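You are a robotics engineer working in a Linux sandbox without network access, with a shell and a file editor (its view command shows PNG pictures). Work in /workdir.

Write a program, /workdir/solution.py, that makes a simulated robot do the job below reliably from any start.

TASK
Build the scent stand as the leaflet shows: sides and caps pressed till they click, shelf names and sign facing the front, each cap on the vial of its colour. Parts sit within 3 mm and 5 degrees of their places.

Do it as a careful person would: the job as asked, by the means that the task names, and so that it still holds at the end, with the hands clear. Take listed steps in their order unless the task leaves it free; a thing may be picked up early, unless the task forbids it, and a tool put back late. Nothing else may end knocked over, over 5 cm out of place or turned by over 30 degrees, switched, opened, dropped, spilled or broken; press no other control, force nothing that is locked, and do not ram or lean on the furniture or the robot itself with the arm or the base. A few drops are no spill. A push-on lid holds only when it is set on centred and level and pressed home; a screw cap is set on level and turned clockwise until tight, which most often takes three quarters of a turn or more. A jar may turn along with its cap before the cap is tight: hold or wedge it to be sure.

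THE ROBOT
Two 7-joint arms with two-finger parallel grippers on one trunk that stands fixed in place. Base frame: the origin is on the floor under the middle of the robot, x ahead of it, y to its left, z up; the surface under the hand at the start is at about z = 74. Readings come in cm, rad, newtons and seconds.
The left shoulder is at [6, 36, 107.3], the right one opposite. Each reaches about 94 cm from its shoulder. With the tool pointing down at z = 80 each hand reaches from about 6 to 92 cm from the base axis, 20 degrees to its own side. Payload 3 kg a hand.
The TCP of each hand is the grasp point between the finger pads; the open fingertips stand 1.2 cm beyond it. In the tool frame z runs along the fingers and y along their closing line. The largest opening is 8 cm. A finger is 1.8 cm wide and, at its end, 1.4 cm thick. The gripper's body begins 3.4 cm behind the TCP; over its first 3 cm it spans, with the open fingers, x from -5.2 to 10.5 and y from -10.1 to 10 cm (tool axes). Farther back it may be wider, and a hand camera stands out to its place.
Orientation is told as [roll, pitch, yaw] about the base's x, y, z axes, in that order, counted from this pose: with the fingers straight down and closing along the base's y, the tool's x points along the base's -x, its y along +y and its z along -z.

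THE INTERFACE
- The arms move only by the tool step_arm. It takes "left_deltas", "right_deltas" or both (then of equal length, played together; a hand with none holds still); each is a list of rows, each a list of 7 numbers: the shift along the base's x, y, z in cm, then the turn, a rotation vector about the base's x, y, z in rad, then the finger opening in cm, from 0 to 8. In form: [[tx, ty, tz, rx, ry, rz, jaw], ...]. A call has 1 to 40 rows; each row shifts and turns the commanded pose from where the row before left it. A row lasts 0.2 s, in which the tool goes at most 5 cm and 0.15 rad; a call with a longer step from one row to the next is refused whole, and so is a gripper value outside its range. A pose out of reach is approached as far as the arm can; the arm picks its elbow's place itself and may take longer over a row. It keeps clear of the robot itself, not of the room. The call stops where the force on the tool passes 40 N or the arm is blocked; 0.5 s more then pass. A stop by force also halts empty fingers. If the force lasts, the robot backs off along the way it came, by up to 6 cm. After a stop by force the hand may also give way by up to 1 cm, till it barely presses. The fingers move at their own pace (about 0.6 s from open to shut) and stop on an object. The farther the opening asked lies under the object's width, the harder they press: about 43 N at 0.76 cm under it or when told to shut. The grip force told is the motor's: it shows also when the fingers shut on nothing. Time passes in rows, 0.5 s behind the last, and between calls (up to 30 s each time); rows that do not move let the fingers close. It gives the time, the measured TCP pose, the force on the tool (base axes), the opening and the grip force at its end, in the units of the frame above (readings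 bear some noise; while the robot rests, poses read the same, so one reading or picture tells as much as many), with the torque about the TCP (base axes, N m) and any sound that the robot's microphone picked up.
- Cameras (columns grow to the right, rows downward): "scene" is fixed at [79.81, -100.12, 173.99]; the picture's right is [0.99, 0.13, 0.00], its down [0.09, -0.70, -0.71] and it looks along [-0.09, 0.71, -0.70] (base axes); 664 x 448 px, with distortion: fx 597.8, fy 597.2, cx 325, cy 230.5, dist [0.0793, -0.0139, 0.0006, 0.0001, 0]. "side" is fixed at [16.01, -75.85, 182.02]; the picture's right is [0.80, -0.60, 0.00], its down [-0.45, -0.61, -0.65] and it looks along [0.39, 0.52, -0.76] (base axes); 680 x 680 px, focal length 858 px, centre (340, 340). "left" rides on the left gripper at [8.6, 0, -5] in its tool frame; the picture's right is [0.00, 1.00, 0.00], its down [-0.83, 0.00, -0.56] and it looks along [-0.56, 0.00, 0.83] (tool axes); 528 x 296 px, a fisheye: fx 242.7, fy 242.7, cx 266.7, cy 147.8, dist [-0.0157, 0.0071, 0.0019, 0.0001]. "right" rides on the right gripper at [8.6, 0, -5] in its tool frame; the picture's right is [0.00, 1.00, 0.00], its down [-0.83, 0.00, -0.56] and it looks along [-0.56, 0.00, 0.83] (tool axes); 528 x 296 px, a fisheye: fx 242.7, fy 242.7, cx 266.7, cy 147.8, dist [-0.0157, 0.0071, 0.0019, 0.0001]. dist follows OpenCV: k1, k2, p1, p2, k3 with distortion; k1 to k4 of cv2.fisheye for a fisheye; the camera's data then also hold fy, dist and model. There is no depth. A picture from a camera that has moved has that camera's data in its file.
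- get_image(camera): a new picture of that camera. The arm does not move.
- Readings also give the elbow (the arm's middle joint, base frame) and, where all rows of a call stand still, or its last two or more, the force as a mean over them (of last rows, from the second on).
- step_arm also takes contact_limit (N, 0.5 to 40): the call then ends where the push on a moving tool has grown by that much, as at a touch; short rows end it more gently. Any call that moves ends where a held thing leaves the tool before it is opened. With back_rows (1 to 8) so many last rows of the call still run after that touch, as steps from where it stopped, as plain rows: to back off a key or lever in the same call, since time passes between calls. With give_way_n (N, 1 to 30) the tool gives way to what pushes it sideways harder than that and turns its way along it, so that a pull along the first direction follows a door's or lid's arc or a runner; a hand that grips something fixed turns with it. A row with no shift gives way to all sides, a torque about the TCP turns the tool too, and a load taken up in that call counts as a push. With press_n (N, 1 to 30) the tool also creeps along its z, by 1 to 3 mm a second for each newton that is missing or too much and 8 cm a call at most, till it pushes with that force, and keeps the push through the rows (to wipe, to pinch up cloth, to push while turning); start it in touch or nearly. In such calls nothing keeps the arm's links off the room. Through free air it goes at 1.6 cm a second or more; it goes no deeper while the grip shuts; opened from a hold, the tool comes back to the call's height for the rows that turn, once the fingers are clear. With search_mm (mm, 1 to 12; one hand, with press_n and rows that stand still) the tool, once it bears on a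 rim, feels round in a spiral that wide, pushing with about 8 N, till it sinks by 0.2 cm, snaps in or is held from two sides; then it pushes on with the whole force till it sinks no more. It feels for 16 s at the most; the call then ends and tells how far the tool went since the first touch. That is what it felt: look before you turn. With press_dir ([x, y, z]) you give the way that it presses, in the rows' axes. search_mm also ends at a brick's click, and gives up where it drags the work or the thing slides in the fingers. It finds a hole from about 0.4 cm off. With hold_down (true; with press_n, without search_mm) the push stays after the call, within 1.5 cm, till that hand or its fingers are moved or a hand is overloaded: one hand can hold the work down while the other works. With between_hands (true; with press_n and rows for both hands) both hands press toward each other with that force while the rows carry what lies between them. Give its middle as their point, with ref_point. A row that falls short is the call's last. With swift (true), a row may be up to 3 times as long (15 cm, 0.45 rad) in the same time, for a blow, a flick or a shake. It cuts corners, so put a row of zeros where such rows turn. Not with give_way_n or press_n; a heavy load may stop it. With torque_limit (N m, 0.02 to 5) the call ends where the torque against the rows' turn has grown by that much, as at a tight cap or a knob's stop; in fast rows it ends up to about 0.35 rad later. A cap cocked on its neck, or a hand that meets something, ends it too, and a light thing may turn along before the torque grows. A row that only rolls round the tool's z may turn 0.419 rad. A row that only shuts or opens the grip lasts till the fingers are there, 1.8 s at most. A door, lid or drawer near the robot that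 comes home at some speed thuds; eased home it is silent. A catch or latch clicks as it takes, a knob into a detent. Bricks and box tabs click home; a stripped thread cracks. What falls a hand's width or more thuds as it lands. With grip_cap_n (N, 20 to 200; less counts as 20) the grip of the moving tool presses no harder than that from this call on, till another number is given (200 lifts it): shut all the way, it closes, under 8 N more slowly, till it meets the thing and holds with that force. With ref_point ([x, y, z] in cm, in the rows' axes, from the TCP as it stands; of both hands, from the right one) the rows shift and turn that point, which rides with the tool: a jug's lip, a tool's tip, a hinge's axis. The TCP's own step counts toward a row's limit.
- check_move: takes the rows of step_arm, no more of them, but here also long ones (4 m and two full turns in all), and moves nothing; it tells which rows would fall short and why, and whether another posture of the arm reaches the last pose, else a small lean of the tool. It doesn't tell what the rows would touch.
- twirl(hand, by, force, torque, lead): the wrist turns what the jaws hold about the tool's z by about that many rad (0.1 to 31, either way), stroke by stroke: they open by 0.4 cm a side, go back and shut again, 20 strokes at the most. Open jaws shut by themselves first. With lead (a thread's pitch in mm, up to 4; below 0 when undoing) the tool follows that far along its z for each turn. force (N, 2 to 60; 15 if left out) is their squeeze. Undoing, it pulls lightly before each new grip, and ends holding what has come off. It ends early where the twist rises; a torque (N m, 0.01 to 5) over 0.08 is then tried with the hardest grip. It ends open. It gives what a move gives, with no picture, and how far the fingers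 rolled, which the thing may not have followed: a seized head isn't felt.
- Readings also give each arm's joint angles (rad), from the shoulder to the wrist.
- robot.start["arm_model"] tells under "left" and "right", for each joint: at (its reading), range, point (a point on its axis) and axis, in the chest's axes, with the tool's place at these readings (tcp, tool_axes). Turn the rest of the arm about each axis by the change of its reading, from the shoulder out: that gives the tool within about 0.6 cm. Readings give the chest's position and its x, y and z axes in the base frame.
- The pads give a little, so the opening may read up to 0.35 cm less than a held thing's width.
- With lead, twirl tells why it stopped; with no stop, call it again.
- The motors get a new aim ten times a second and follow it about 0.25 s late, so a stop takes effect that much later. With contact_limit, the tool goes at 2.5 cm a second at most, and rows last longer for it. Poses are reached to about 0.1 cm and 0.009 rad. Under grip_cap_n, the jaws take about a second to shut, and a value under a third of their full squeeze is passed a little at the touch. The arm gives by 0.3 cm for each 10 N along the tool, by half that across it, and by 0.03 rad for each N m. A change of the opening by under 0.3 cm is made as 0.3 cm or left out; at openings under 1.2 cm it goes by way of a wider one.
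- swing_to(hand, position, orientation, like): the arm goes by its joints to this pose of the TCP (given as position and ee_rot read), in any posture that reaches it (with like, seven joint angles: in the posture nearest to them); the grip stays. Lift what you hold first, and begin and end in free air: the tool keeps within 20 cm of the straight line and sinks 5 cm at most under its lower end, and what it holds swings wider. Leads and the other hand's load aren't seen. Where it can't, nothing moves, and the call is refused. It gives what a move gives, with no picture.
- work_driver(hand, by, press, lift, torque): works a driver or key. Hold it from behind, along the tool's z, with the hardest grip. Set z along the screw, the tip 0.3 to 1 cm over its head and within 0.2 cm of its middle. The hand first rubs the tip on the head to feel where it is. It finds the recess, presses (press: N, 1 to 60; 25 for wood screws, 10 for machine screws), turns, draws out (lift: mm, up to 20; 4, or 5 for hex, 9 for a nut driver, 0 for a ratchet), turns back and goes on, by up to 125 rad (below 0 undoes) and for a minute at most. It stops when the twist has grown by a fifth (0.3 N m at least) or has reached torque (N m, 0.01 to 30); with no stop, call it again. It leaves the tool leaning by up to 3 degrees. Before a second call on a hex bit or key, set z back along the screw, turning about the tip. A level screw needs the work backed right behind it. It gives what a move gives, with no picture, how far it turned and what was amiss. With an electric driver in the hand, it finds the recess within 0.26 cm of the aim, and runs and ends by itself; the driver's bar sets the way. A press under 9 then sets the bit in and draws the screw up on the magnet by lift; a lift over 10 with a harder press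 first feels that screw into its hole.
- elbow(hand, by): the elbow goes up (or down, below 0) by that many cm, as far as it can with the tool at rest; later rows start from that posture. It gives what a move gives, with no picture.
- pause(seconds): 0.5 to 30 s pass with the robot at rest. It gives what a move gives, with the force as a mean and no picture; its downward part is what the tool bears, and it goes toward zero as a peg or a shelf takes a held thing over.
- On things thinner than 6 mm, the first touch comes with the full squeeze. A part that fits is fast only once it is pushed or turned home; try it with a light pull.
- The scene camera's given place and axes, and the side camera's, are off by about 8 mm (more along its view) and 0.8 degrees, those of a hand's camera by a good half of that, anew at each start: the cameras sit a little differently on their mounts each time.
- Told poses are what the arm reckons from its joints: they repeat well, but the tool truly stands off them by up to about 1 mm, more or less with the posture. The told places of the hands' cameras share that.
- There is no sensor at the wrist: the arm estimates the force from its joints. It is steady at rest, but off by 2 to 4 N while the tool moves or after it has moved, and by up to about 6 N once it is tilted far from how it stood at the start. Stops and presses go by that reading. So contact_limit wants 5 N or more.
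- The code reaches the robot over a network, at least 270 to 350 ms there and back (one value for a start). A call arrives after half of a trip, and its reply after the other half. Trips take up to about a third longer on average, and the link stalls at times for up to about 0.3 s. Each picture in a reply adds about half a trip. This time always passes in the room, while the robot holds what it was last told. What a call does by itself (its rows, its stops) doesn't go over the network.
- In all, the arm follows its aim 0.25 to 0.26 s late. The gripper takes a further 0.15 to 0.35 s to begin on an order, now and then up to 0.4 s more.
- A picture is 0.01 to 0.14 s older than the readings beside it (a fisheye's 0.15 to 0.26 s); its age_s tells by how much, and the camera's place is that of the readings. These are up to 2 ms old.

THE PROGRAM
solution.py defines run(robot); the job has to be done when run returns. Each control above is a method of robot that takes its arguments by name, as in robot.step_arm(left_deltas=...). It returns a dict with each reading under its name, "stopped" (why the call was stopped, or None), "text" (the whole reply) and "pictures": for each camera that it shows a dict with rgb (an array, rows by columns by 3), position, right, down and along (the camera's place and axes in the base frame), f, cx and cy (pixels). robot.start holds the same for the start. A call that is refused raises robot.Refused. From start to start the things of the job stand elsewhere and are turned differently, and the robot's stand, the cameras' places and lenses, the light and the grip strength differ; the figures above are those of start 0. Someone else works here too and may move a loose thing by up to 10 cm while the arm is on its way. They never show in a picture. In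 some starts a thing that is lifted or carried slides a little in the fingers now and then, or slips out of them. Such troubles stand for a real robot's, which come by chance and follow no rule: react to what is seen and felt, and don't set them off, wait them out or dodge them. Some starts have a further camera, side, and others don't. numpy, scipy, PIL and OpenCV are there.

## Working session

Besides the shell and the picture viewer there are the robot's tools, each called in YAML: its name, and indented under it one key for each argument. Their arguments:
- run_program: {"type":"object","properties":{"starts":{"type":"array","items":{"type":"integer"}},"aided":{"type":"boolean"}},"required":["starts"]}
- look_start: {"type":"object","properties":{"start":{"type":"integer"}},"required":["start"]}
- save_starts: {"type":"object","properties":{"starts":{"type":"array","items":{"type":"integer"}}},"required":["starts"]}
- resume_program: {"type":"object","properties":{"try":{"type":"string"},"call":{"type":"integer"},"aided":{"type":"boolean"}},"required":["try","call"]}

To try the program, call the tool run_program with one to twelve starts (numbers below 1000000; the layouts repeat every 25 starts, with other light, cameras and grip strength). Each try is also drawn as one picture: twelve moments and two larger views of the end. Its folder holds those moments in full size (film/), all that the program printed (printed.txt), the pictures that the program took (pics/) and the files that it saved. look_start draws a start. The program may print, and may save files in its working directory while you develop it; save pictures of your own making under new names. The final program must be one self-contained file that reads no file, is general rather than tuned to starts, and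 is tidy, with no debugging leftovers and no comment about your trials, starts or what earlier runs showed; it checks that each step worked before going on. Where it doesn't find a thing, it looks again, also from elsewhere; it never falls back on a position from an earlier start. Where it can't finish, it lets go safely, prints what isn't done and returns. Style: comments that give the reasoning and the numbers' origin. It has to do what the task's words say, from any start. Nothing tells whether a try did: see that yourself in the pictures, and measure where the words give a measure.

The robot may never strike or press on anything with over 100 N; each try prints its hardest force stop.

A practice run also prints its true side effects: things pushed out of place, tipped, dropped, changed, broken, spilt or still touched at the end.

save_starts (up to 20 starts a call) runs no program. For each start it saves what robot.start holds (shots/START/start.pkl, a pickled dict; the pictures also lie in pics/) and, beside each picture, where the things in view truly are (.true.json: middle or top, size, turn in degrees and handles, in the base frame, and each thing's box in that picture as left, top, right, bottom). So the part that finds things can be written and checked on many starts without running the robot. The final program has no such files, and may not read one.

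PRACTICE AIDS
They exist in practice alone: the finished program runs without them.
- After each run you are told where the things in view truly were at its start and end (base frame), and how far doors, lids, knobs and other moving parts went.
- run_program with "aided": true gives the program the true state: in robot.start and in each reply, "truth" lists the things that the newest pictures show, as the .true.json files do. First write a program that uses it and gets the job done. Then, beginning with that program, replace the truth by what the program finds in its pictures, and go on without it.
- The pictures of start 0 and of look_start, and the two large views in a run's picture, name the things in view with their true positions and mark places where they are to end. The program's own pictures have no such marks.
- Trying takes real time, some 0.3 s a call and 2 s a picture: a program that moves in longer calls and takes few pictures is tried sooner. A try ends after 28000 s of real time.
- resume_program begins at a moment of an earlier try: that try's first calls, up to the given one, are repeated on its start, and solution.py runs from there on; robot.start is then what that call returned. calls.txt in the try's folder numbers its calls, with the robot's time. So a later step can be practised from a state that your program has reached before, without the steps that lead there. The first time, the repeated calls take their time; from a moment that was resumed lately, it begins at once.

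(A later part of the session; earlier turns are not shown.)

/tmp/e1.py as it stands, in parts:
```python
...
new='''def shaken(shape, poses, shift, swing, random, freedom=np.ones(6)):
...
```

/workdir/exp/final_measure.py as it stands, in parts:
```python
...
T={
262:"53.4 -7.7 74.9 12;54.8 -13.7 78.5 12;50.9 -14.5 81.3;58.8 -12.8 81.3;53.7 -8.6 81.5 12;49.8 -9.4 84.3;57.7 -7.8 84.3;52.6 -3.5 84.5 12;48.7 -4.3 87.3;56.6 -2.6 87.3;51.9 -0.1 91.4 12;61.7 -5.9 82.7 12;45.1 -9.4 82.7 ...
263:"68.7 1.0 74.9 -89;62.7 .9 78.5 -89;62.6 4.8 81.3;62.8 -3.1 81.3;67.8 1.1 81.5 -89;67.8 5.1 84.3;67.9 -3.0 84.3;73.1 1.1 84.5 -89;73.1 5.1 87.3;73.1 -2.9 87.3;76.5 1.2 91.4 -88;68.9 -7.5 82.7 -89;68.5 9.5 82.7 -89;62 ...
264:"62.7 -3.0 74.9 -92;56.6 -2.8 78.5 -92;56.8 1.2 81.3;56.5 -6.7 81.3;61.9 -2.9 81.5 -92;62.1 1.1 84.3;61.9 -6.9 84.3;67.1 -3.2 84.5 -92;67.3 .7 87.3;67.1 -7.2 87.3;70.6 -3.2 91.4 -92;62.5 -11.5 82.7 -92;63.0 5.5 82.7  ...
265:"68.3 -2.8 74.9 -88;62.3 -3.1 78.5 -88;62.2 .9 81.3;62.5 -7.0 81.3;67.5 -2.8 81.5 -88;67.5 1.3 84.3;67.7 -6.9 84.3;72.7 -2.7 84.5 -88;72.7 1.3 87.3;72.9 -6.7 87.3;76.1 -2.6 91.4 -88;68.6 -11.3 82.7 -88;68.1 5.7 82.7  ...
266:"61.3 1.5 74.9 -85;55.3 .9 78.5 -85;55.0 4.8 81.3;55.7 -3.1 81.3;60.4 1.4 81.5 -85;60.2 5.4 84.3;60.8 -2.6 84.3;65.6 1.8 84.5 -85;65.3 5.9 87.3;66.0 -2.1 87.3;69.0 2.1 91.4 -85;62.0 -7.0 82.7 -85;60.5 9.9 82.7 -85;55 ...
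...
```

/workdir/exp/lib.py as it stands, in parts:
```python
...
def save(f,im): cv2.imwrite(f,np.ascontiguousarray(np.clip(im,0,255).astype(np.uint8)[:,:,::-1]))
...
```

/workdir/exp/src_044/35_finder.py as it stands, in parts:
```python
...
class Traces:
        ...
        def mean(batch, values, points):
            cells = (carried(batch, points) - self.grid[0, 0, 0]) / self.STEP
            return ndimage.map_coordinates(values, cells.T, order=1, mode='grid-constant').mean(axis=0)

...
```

View /workdir/v/end045.png

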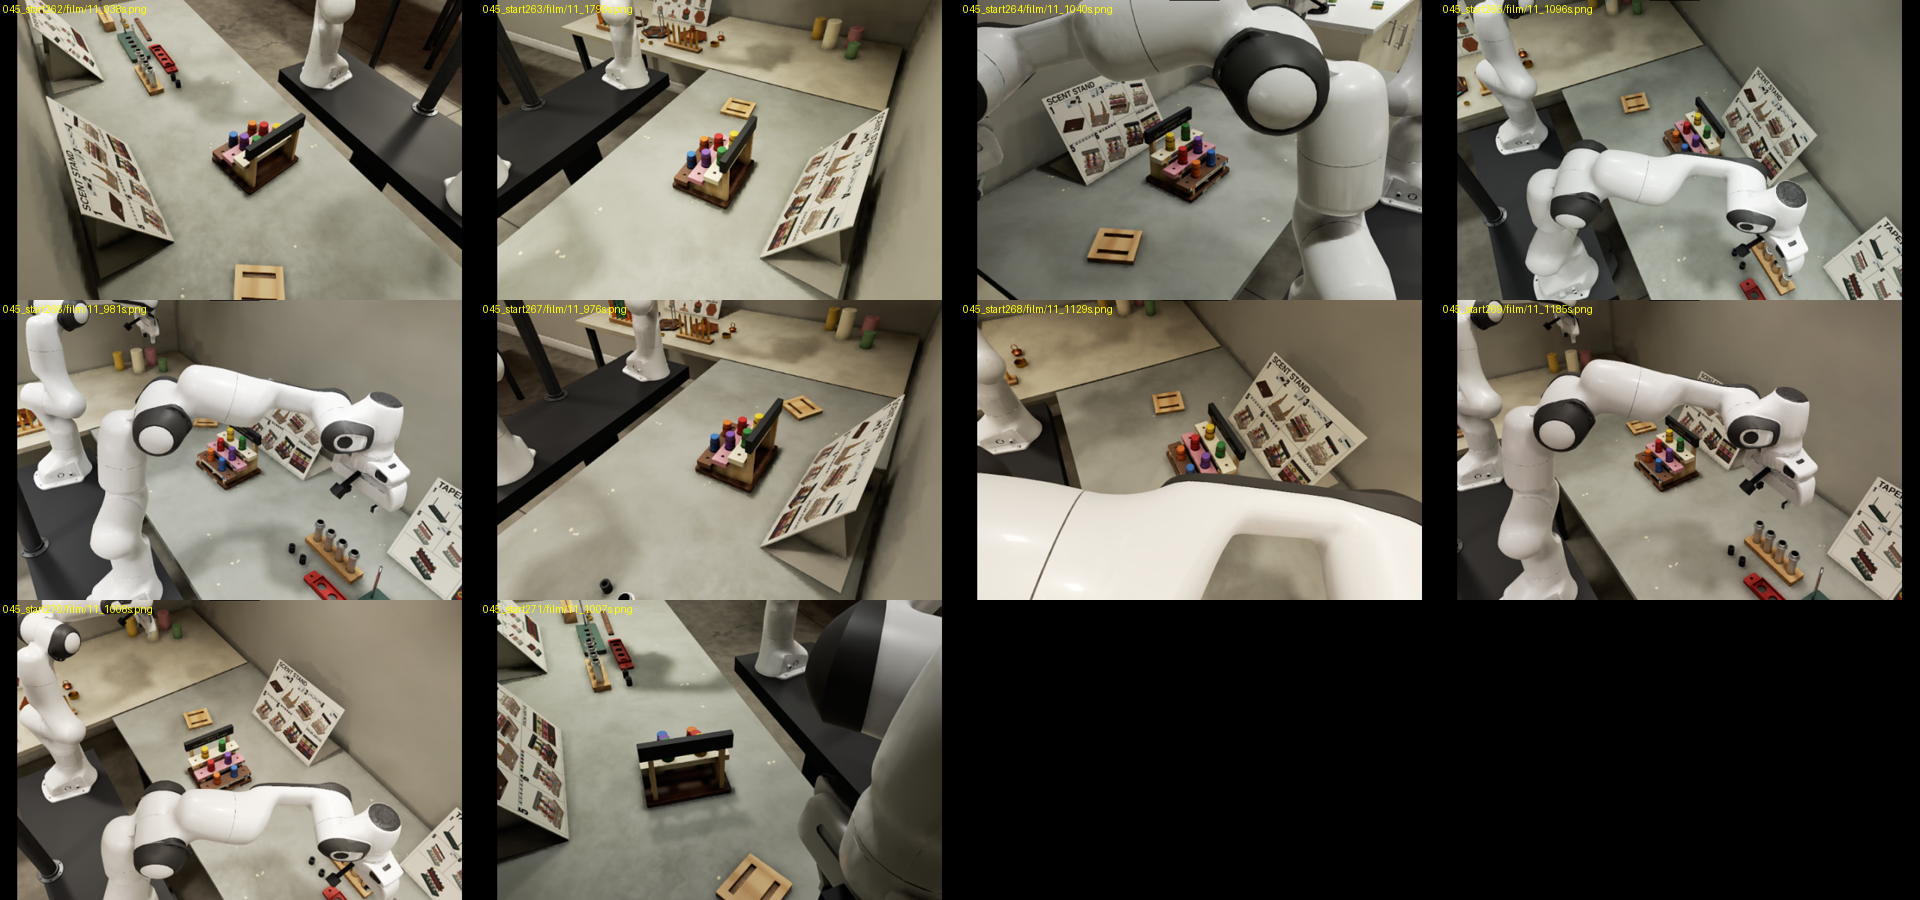

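```bash
cd /workdir && cat >> exp/final_measure.py <<'E'
names='brown orangeV blueV pink redV purpleV cream yellowV greenV sign sideR sideL orangeC blueC redC'.split()
E=[];B=[]
for s,t in T.items():
    R=[list(map(float,r.split())) for r in t.split(';')]; b=R[0]
    a=np.arctan2(R[11][1]-R[12][1],R[11][0]-R[12][0]); M=np.array([[np.cos(a),np.sin(a)],[-np.sin(a),np.cos(a)]])
    P=np.array([[*(M@(np.array(r[:2])-b[:2])),r[2]] for r in R[1:]]); E.append(P-H)
E=np.array(E)*10
for n,m,sd,mx in zip(names,E.mean(0),E.std(0),np.linalg.norm(E,axis=2).max(0)): print('%8s'%n,m.round(1),sd.round(1),'max %.1f'%mx)
E
python exp/final_measure.py | tail -15
python - <<'E'
import glob
from PIL import Image, ImageDraw
ev={263:[153,195,224,386],265:[154],268:[245],269:[115,325],270:[356]}
rows=[]
for s,cs in ev.items():
    d=f'/workdir/runs/045_start{s}'
    L=[l.split() for l in open(d+'/calls.txt')]; gi=[int(l[0]) for l in L if l[3]=='get_image']
    fs=sorted([f for f in glob.glob(d+'/pics/*.png') if not f.split('/')[-1].startswith('000')],key=lambda f:int(f.split('/')[-1].split('_')[0]))
    fs=fs[-len(gi):]; m=dict(zip(gi,fs))
    for c in cs:
        pick=[g for g in gi if g<c][-2:]+[g for g in gi if g>c][:2]
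        t=Image.new('RGB',(440*4,247))
        for k,g in enumerate(pick):
            i=Image.open(m[g]).convert('RGB').resize((440,247)); ImageDraw.Draw(i).text((3,3),f'{s} c{g}',fill=(255,255,0)); t.paste(i,(440*k,0))
        rows.append(t)
for n,part in enumerate((rows[:4],rows[4:])):
    M=Image.new('RGB',(1760,247*len(part)))
    for k,t in enumerate(part): M.paste(t,(0,247*k))
    M.save(f'/workdir/v/rec{n}.png')
E
```

```text
   brown [0.6 0.3 0. ] [0.6 0.8 0. ] max 1.8
 orangeV [0.7 0.6 0. ] [0.6 0.9 0. ] max 1.9
   blueV [0.6 0.6 0. ] [1.  0.8 0. ] max 2.3
    pink [-0.   0.3  0. ] [0.8 0.7 0. ] max 1.6
    redV [-0.2  1.   0. ] [0.8 0.8 0. ] max 2.5
 purpleV [0.3 0.7 0. ] [0.9 1.  0. ] max 2.3
   cream [0.4 0.4 0. ] [0.4 0.6 0. ] max 1.3
 yellowV [0.5 1.1 0. ] [0.5 0.9 0. ] max 2.5
  greenV [0.6 0.9 0. ] [0.7 1.1 0. ] max 2.4
    sign [0.2 0.2 0. ] [0.5 0.8 0. ] max 1.6
   sideR [0.  0.1 0. ] [0.1 0.4 0. ] max 0.6
   sideL [0.1 0.1 0. ] [0.2 0.4 0. ] max 0.8
 orangeC [0.7 0.6 0. ] [0.6 0.9 0. ] max 1.9
   blueC [0.6 0.6 0. ] [1.  0.8 0. ] max 2.3
    redC [-0.2  1.   0. ] [0.8 0.8 0. ] max 2.5
```

View /workdir/v/rec0.png

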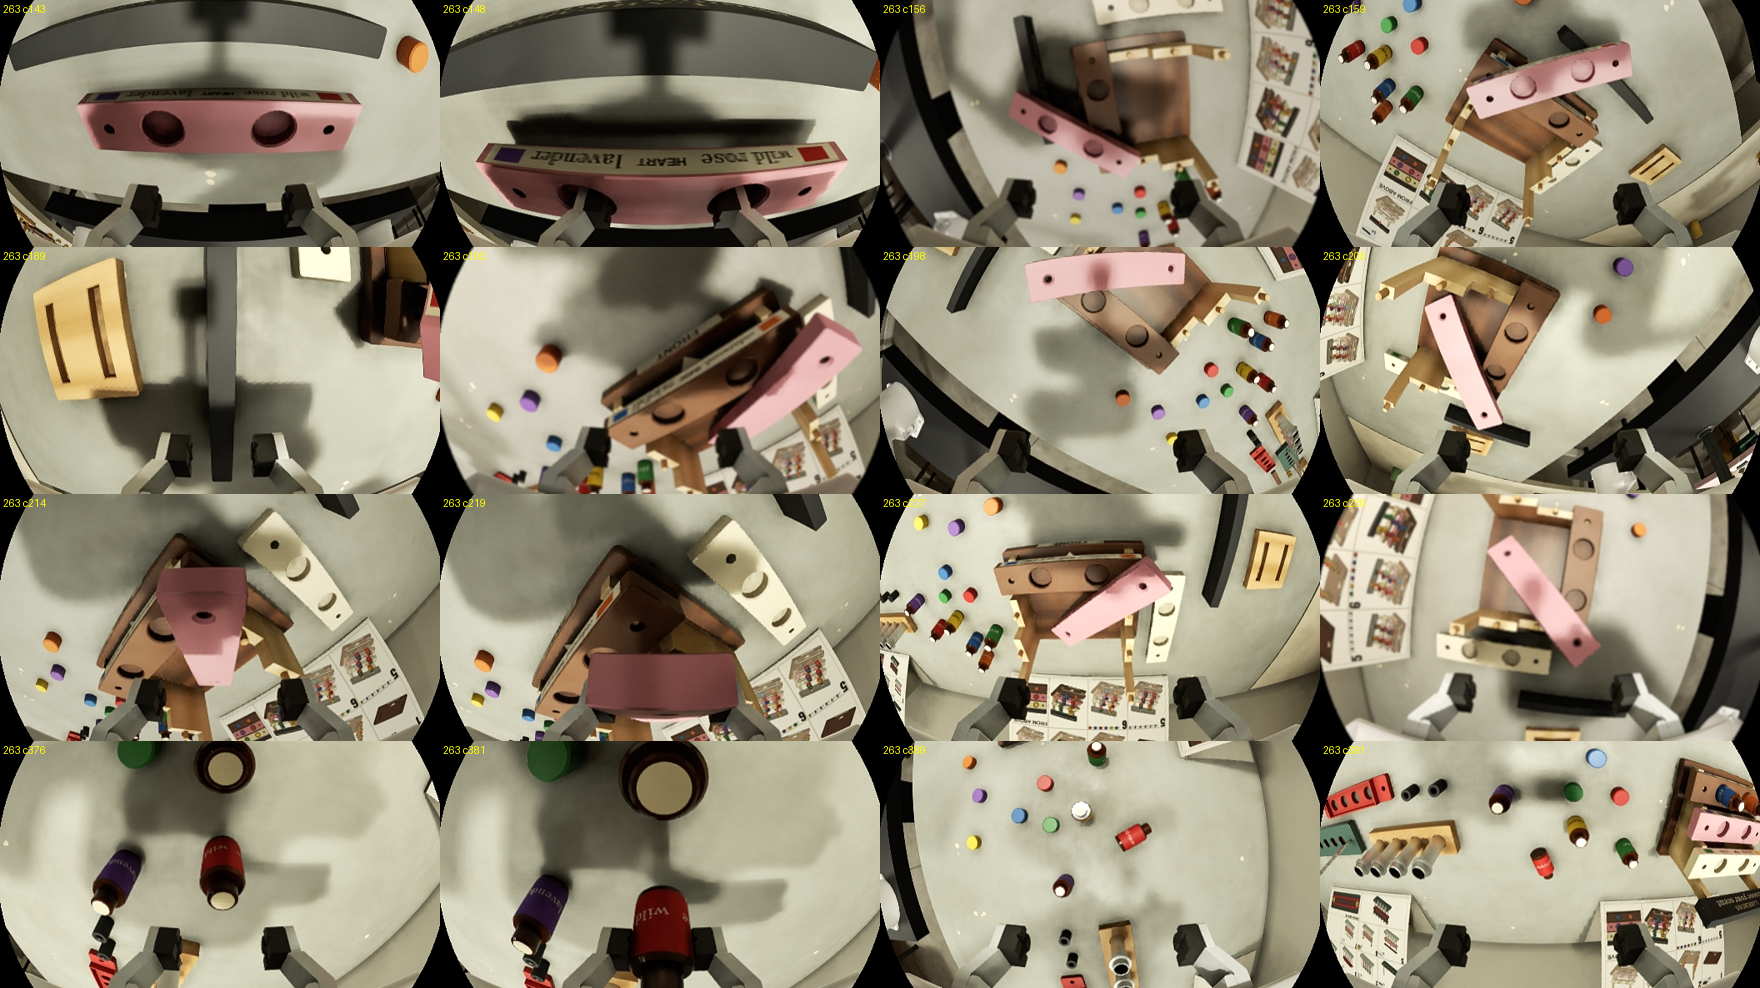

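View /workdir/v/rec1.png

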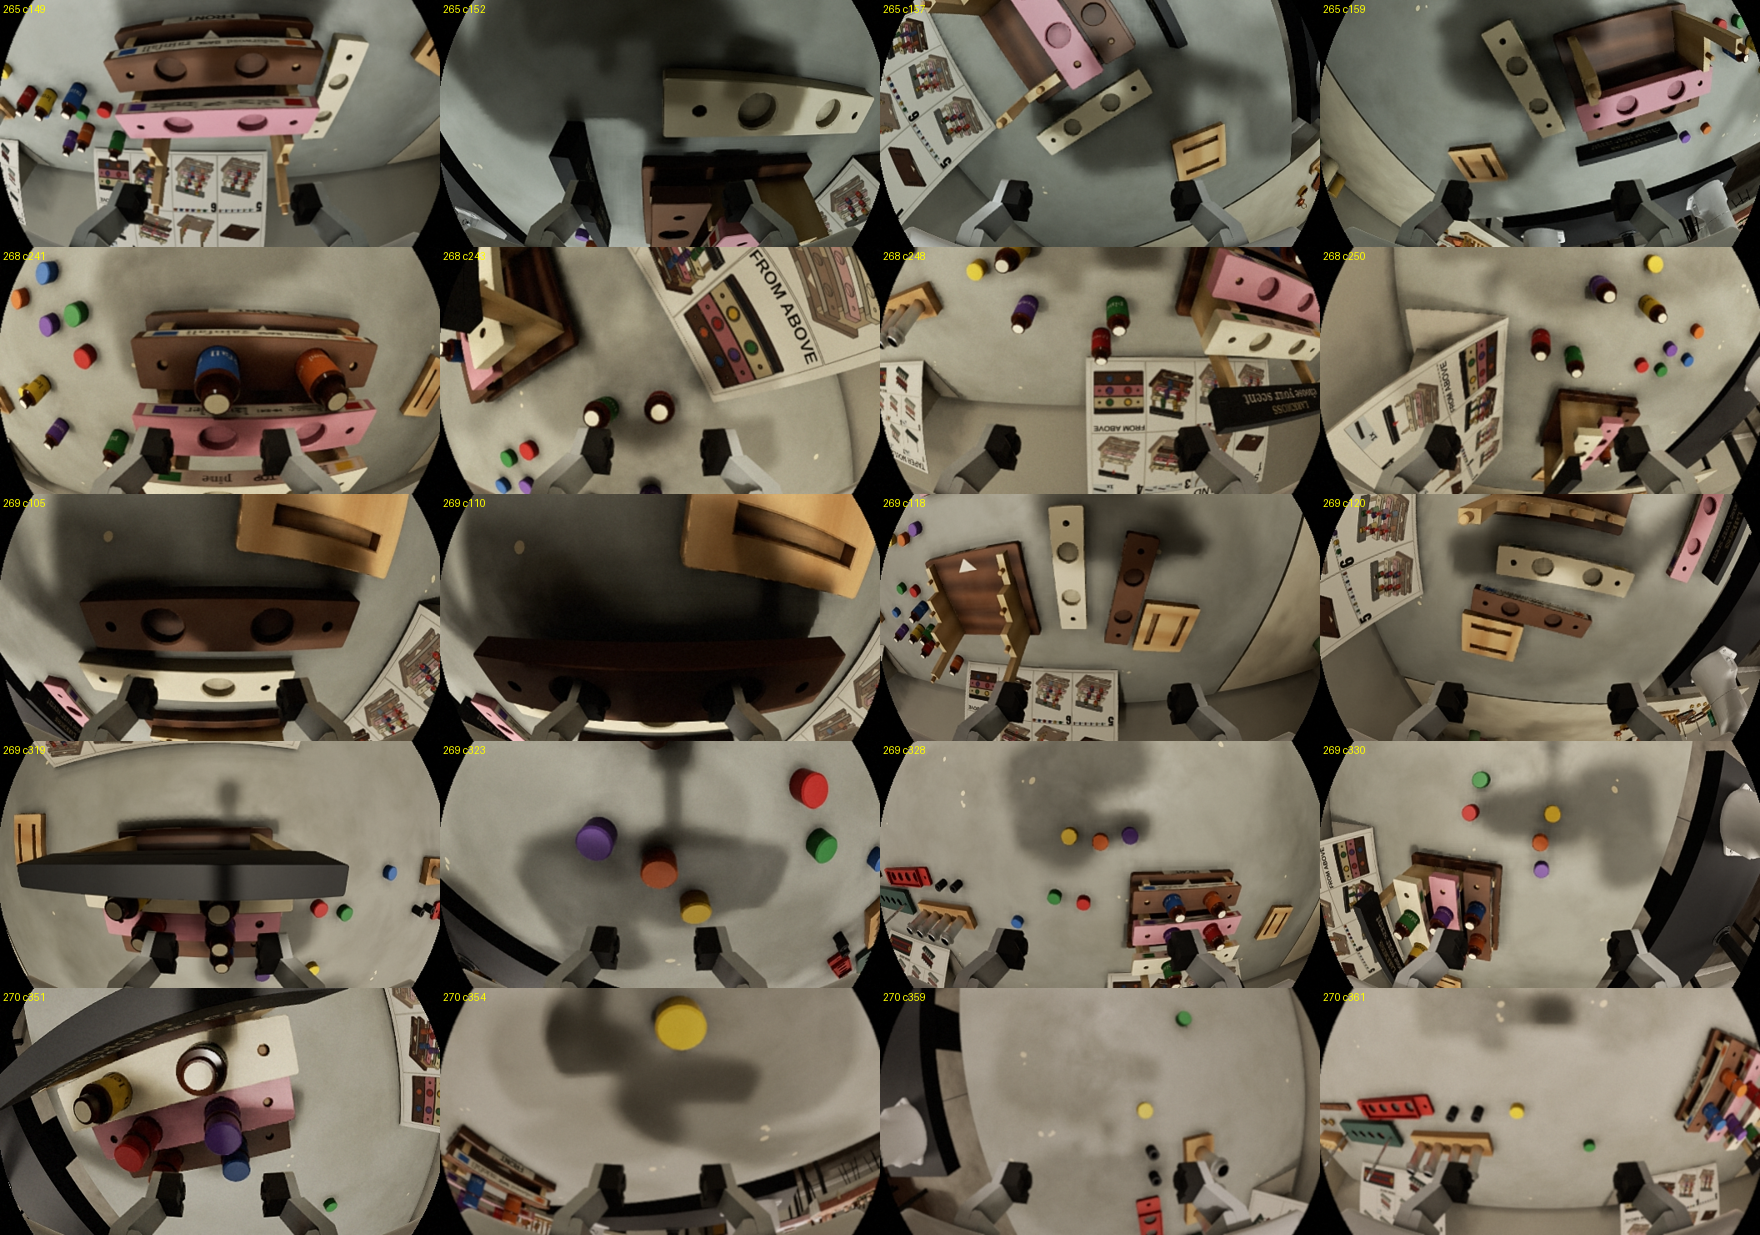

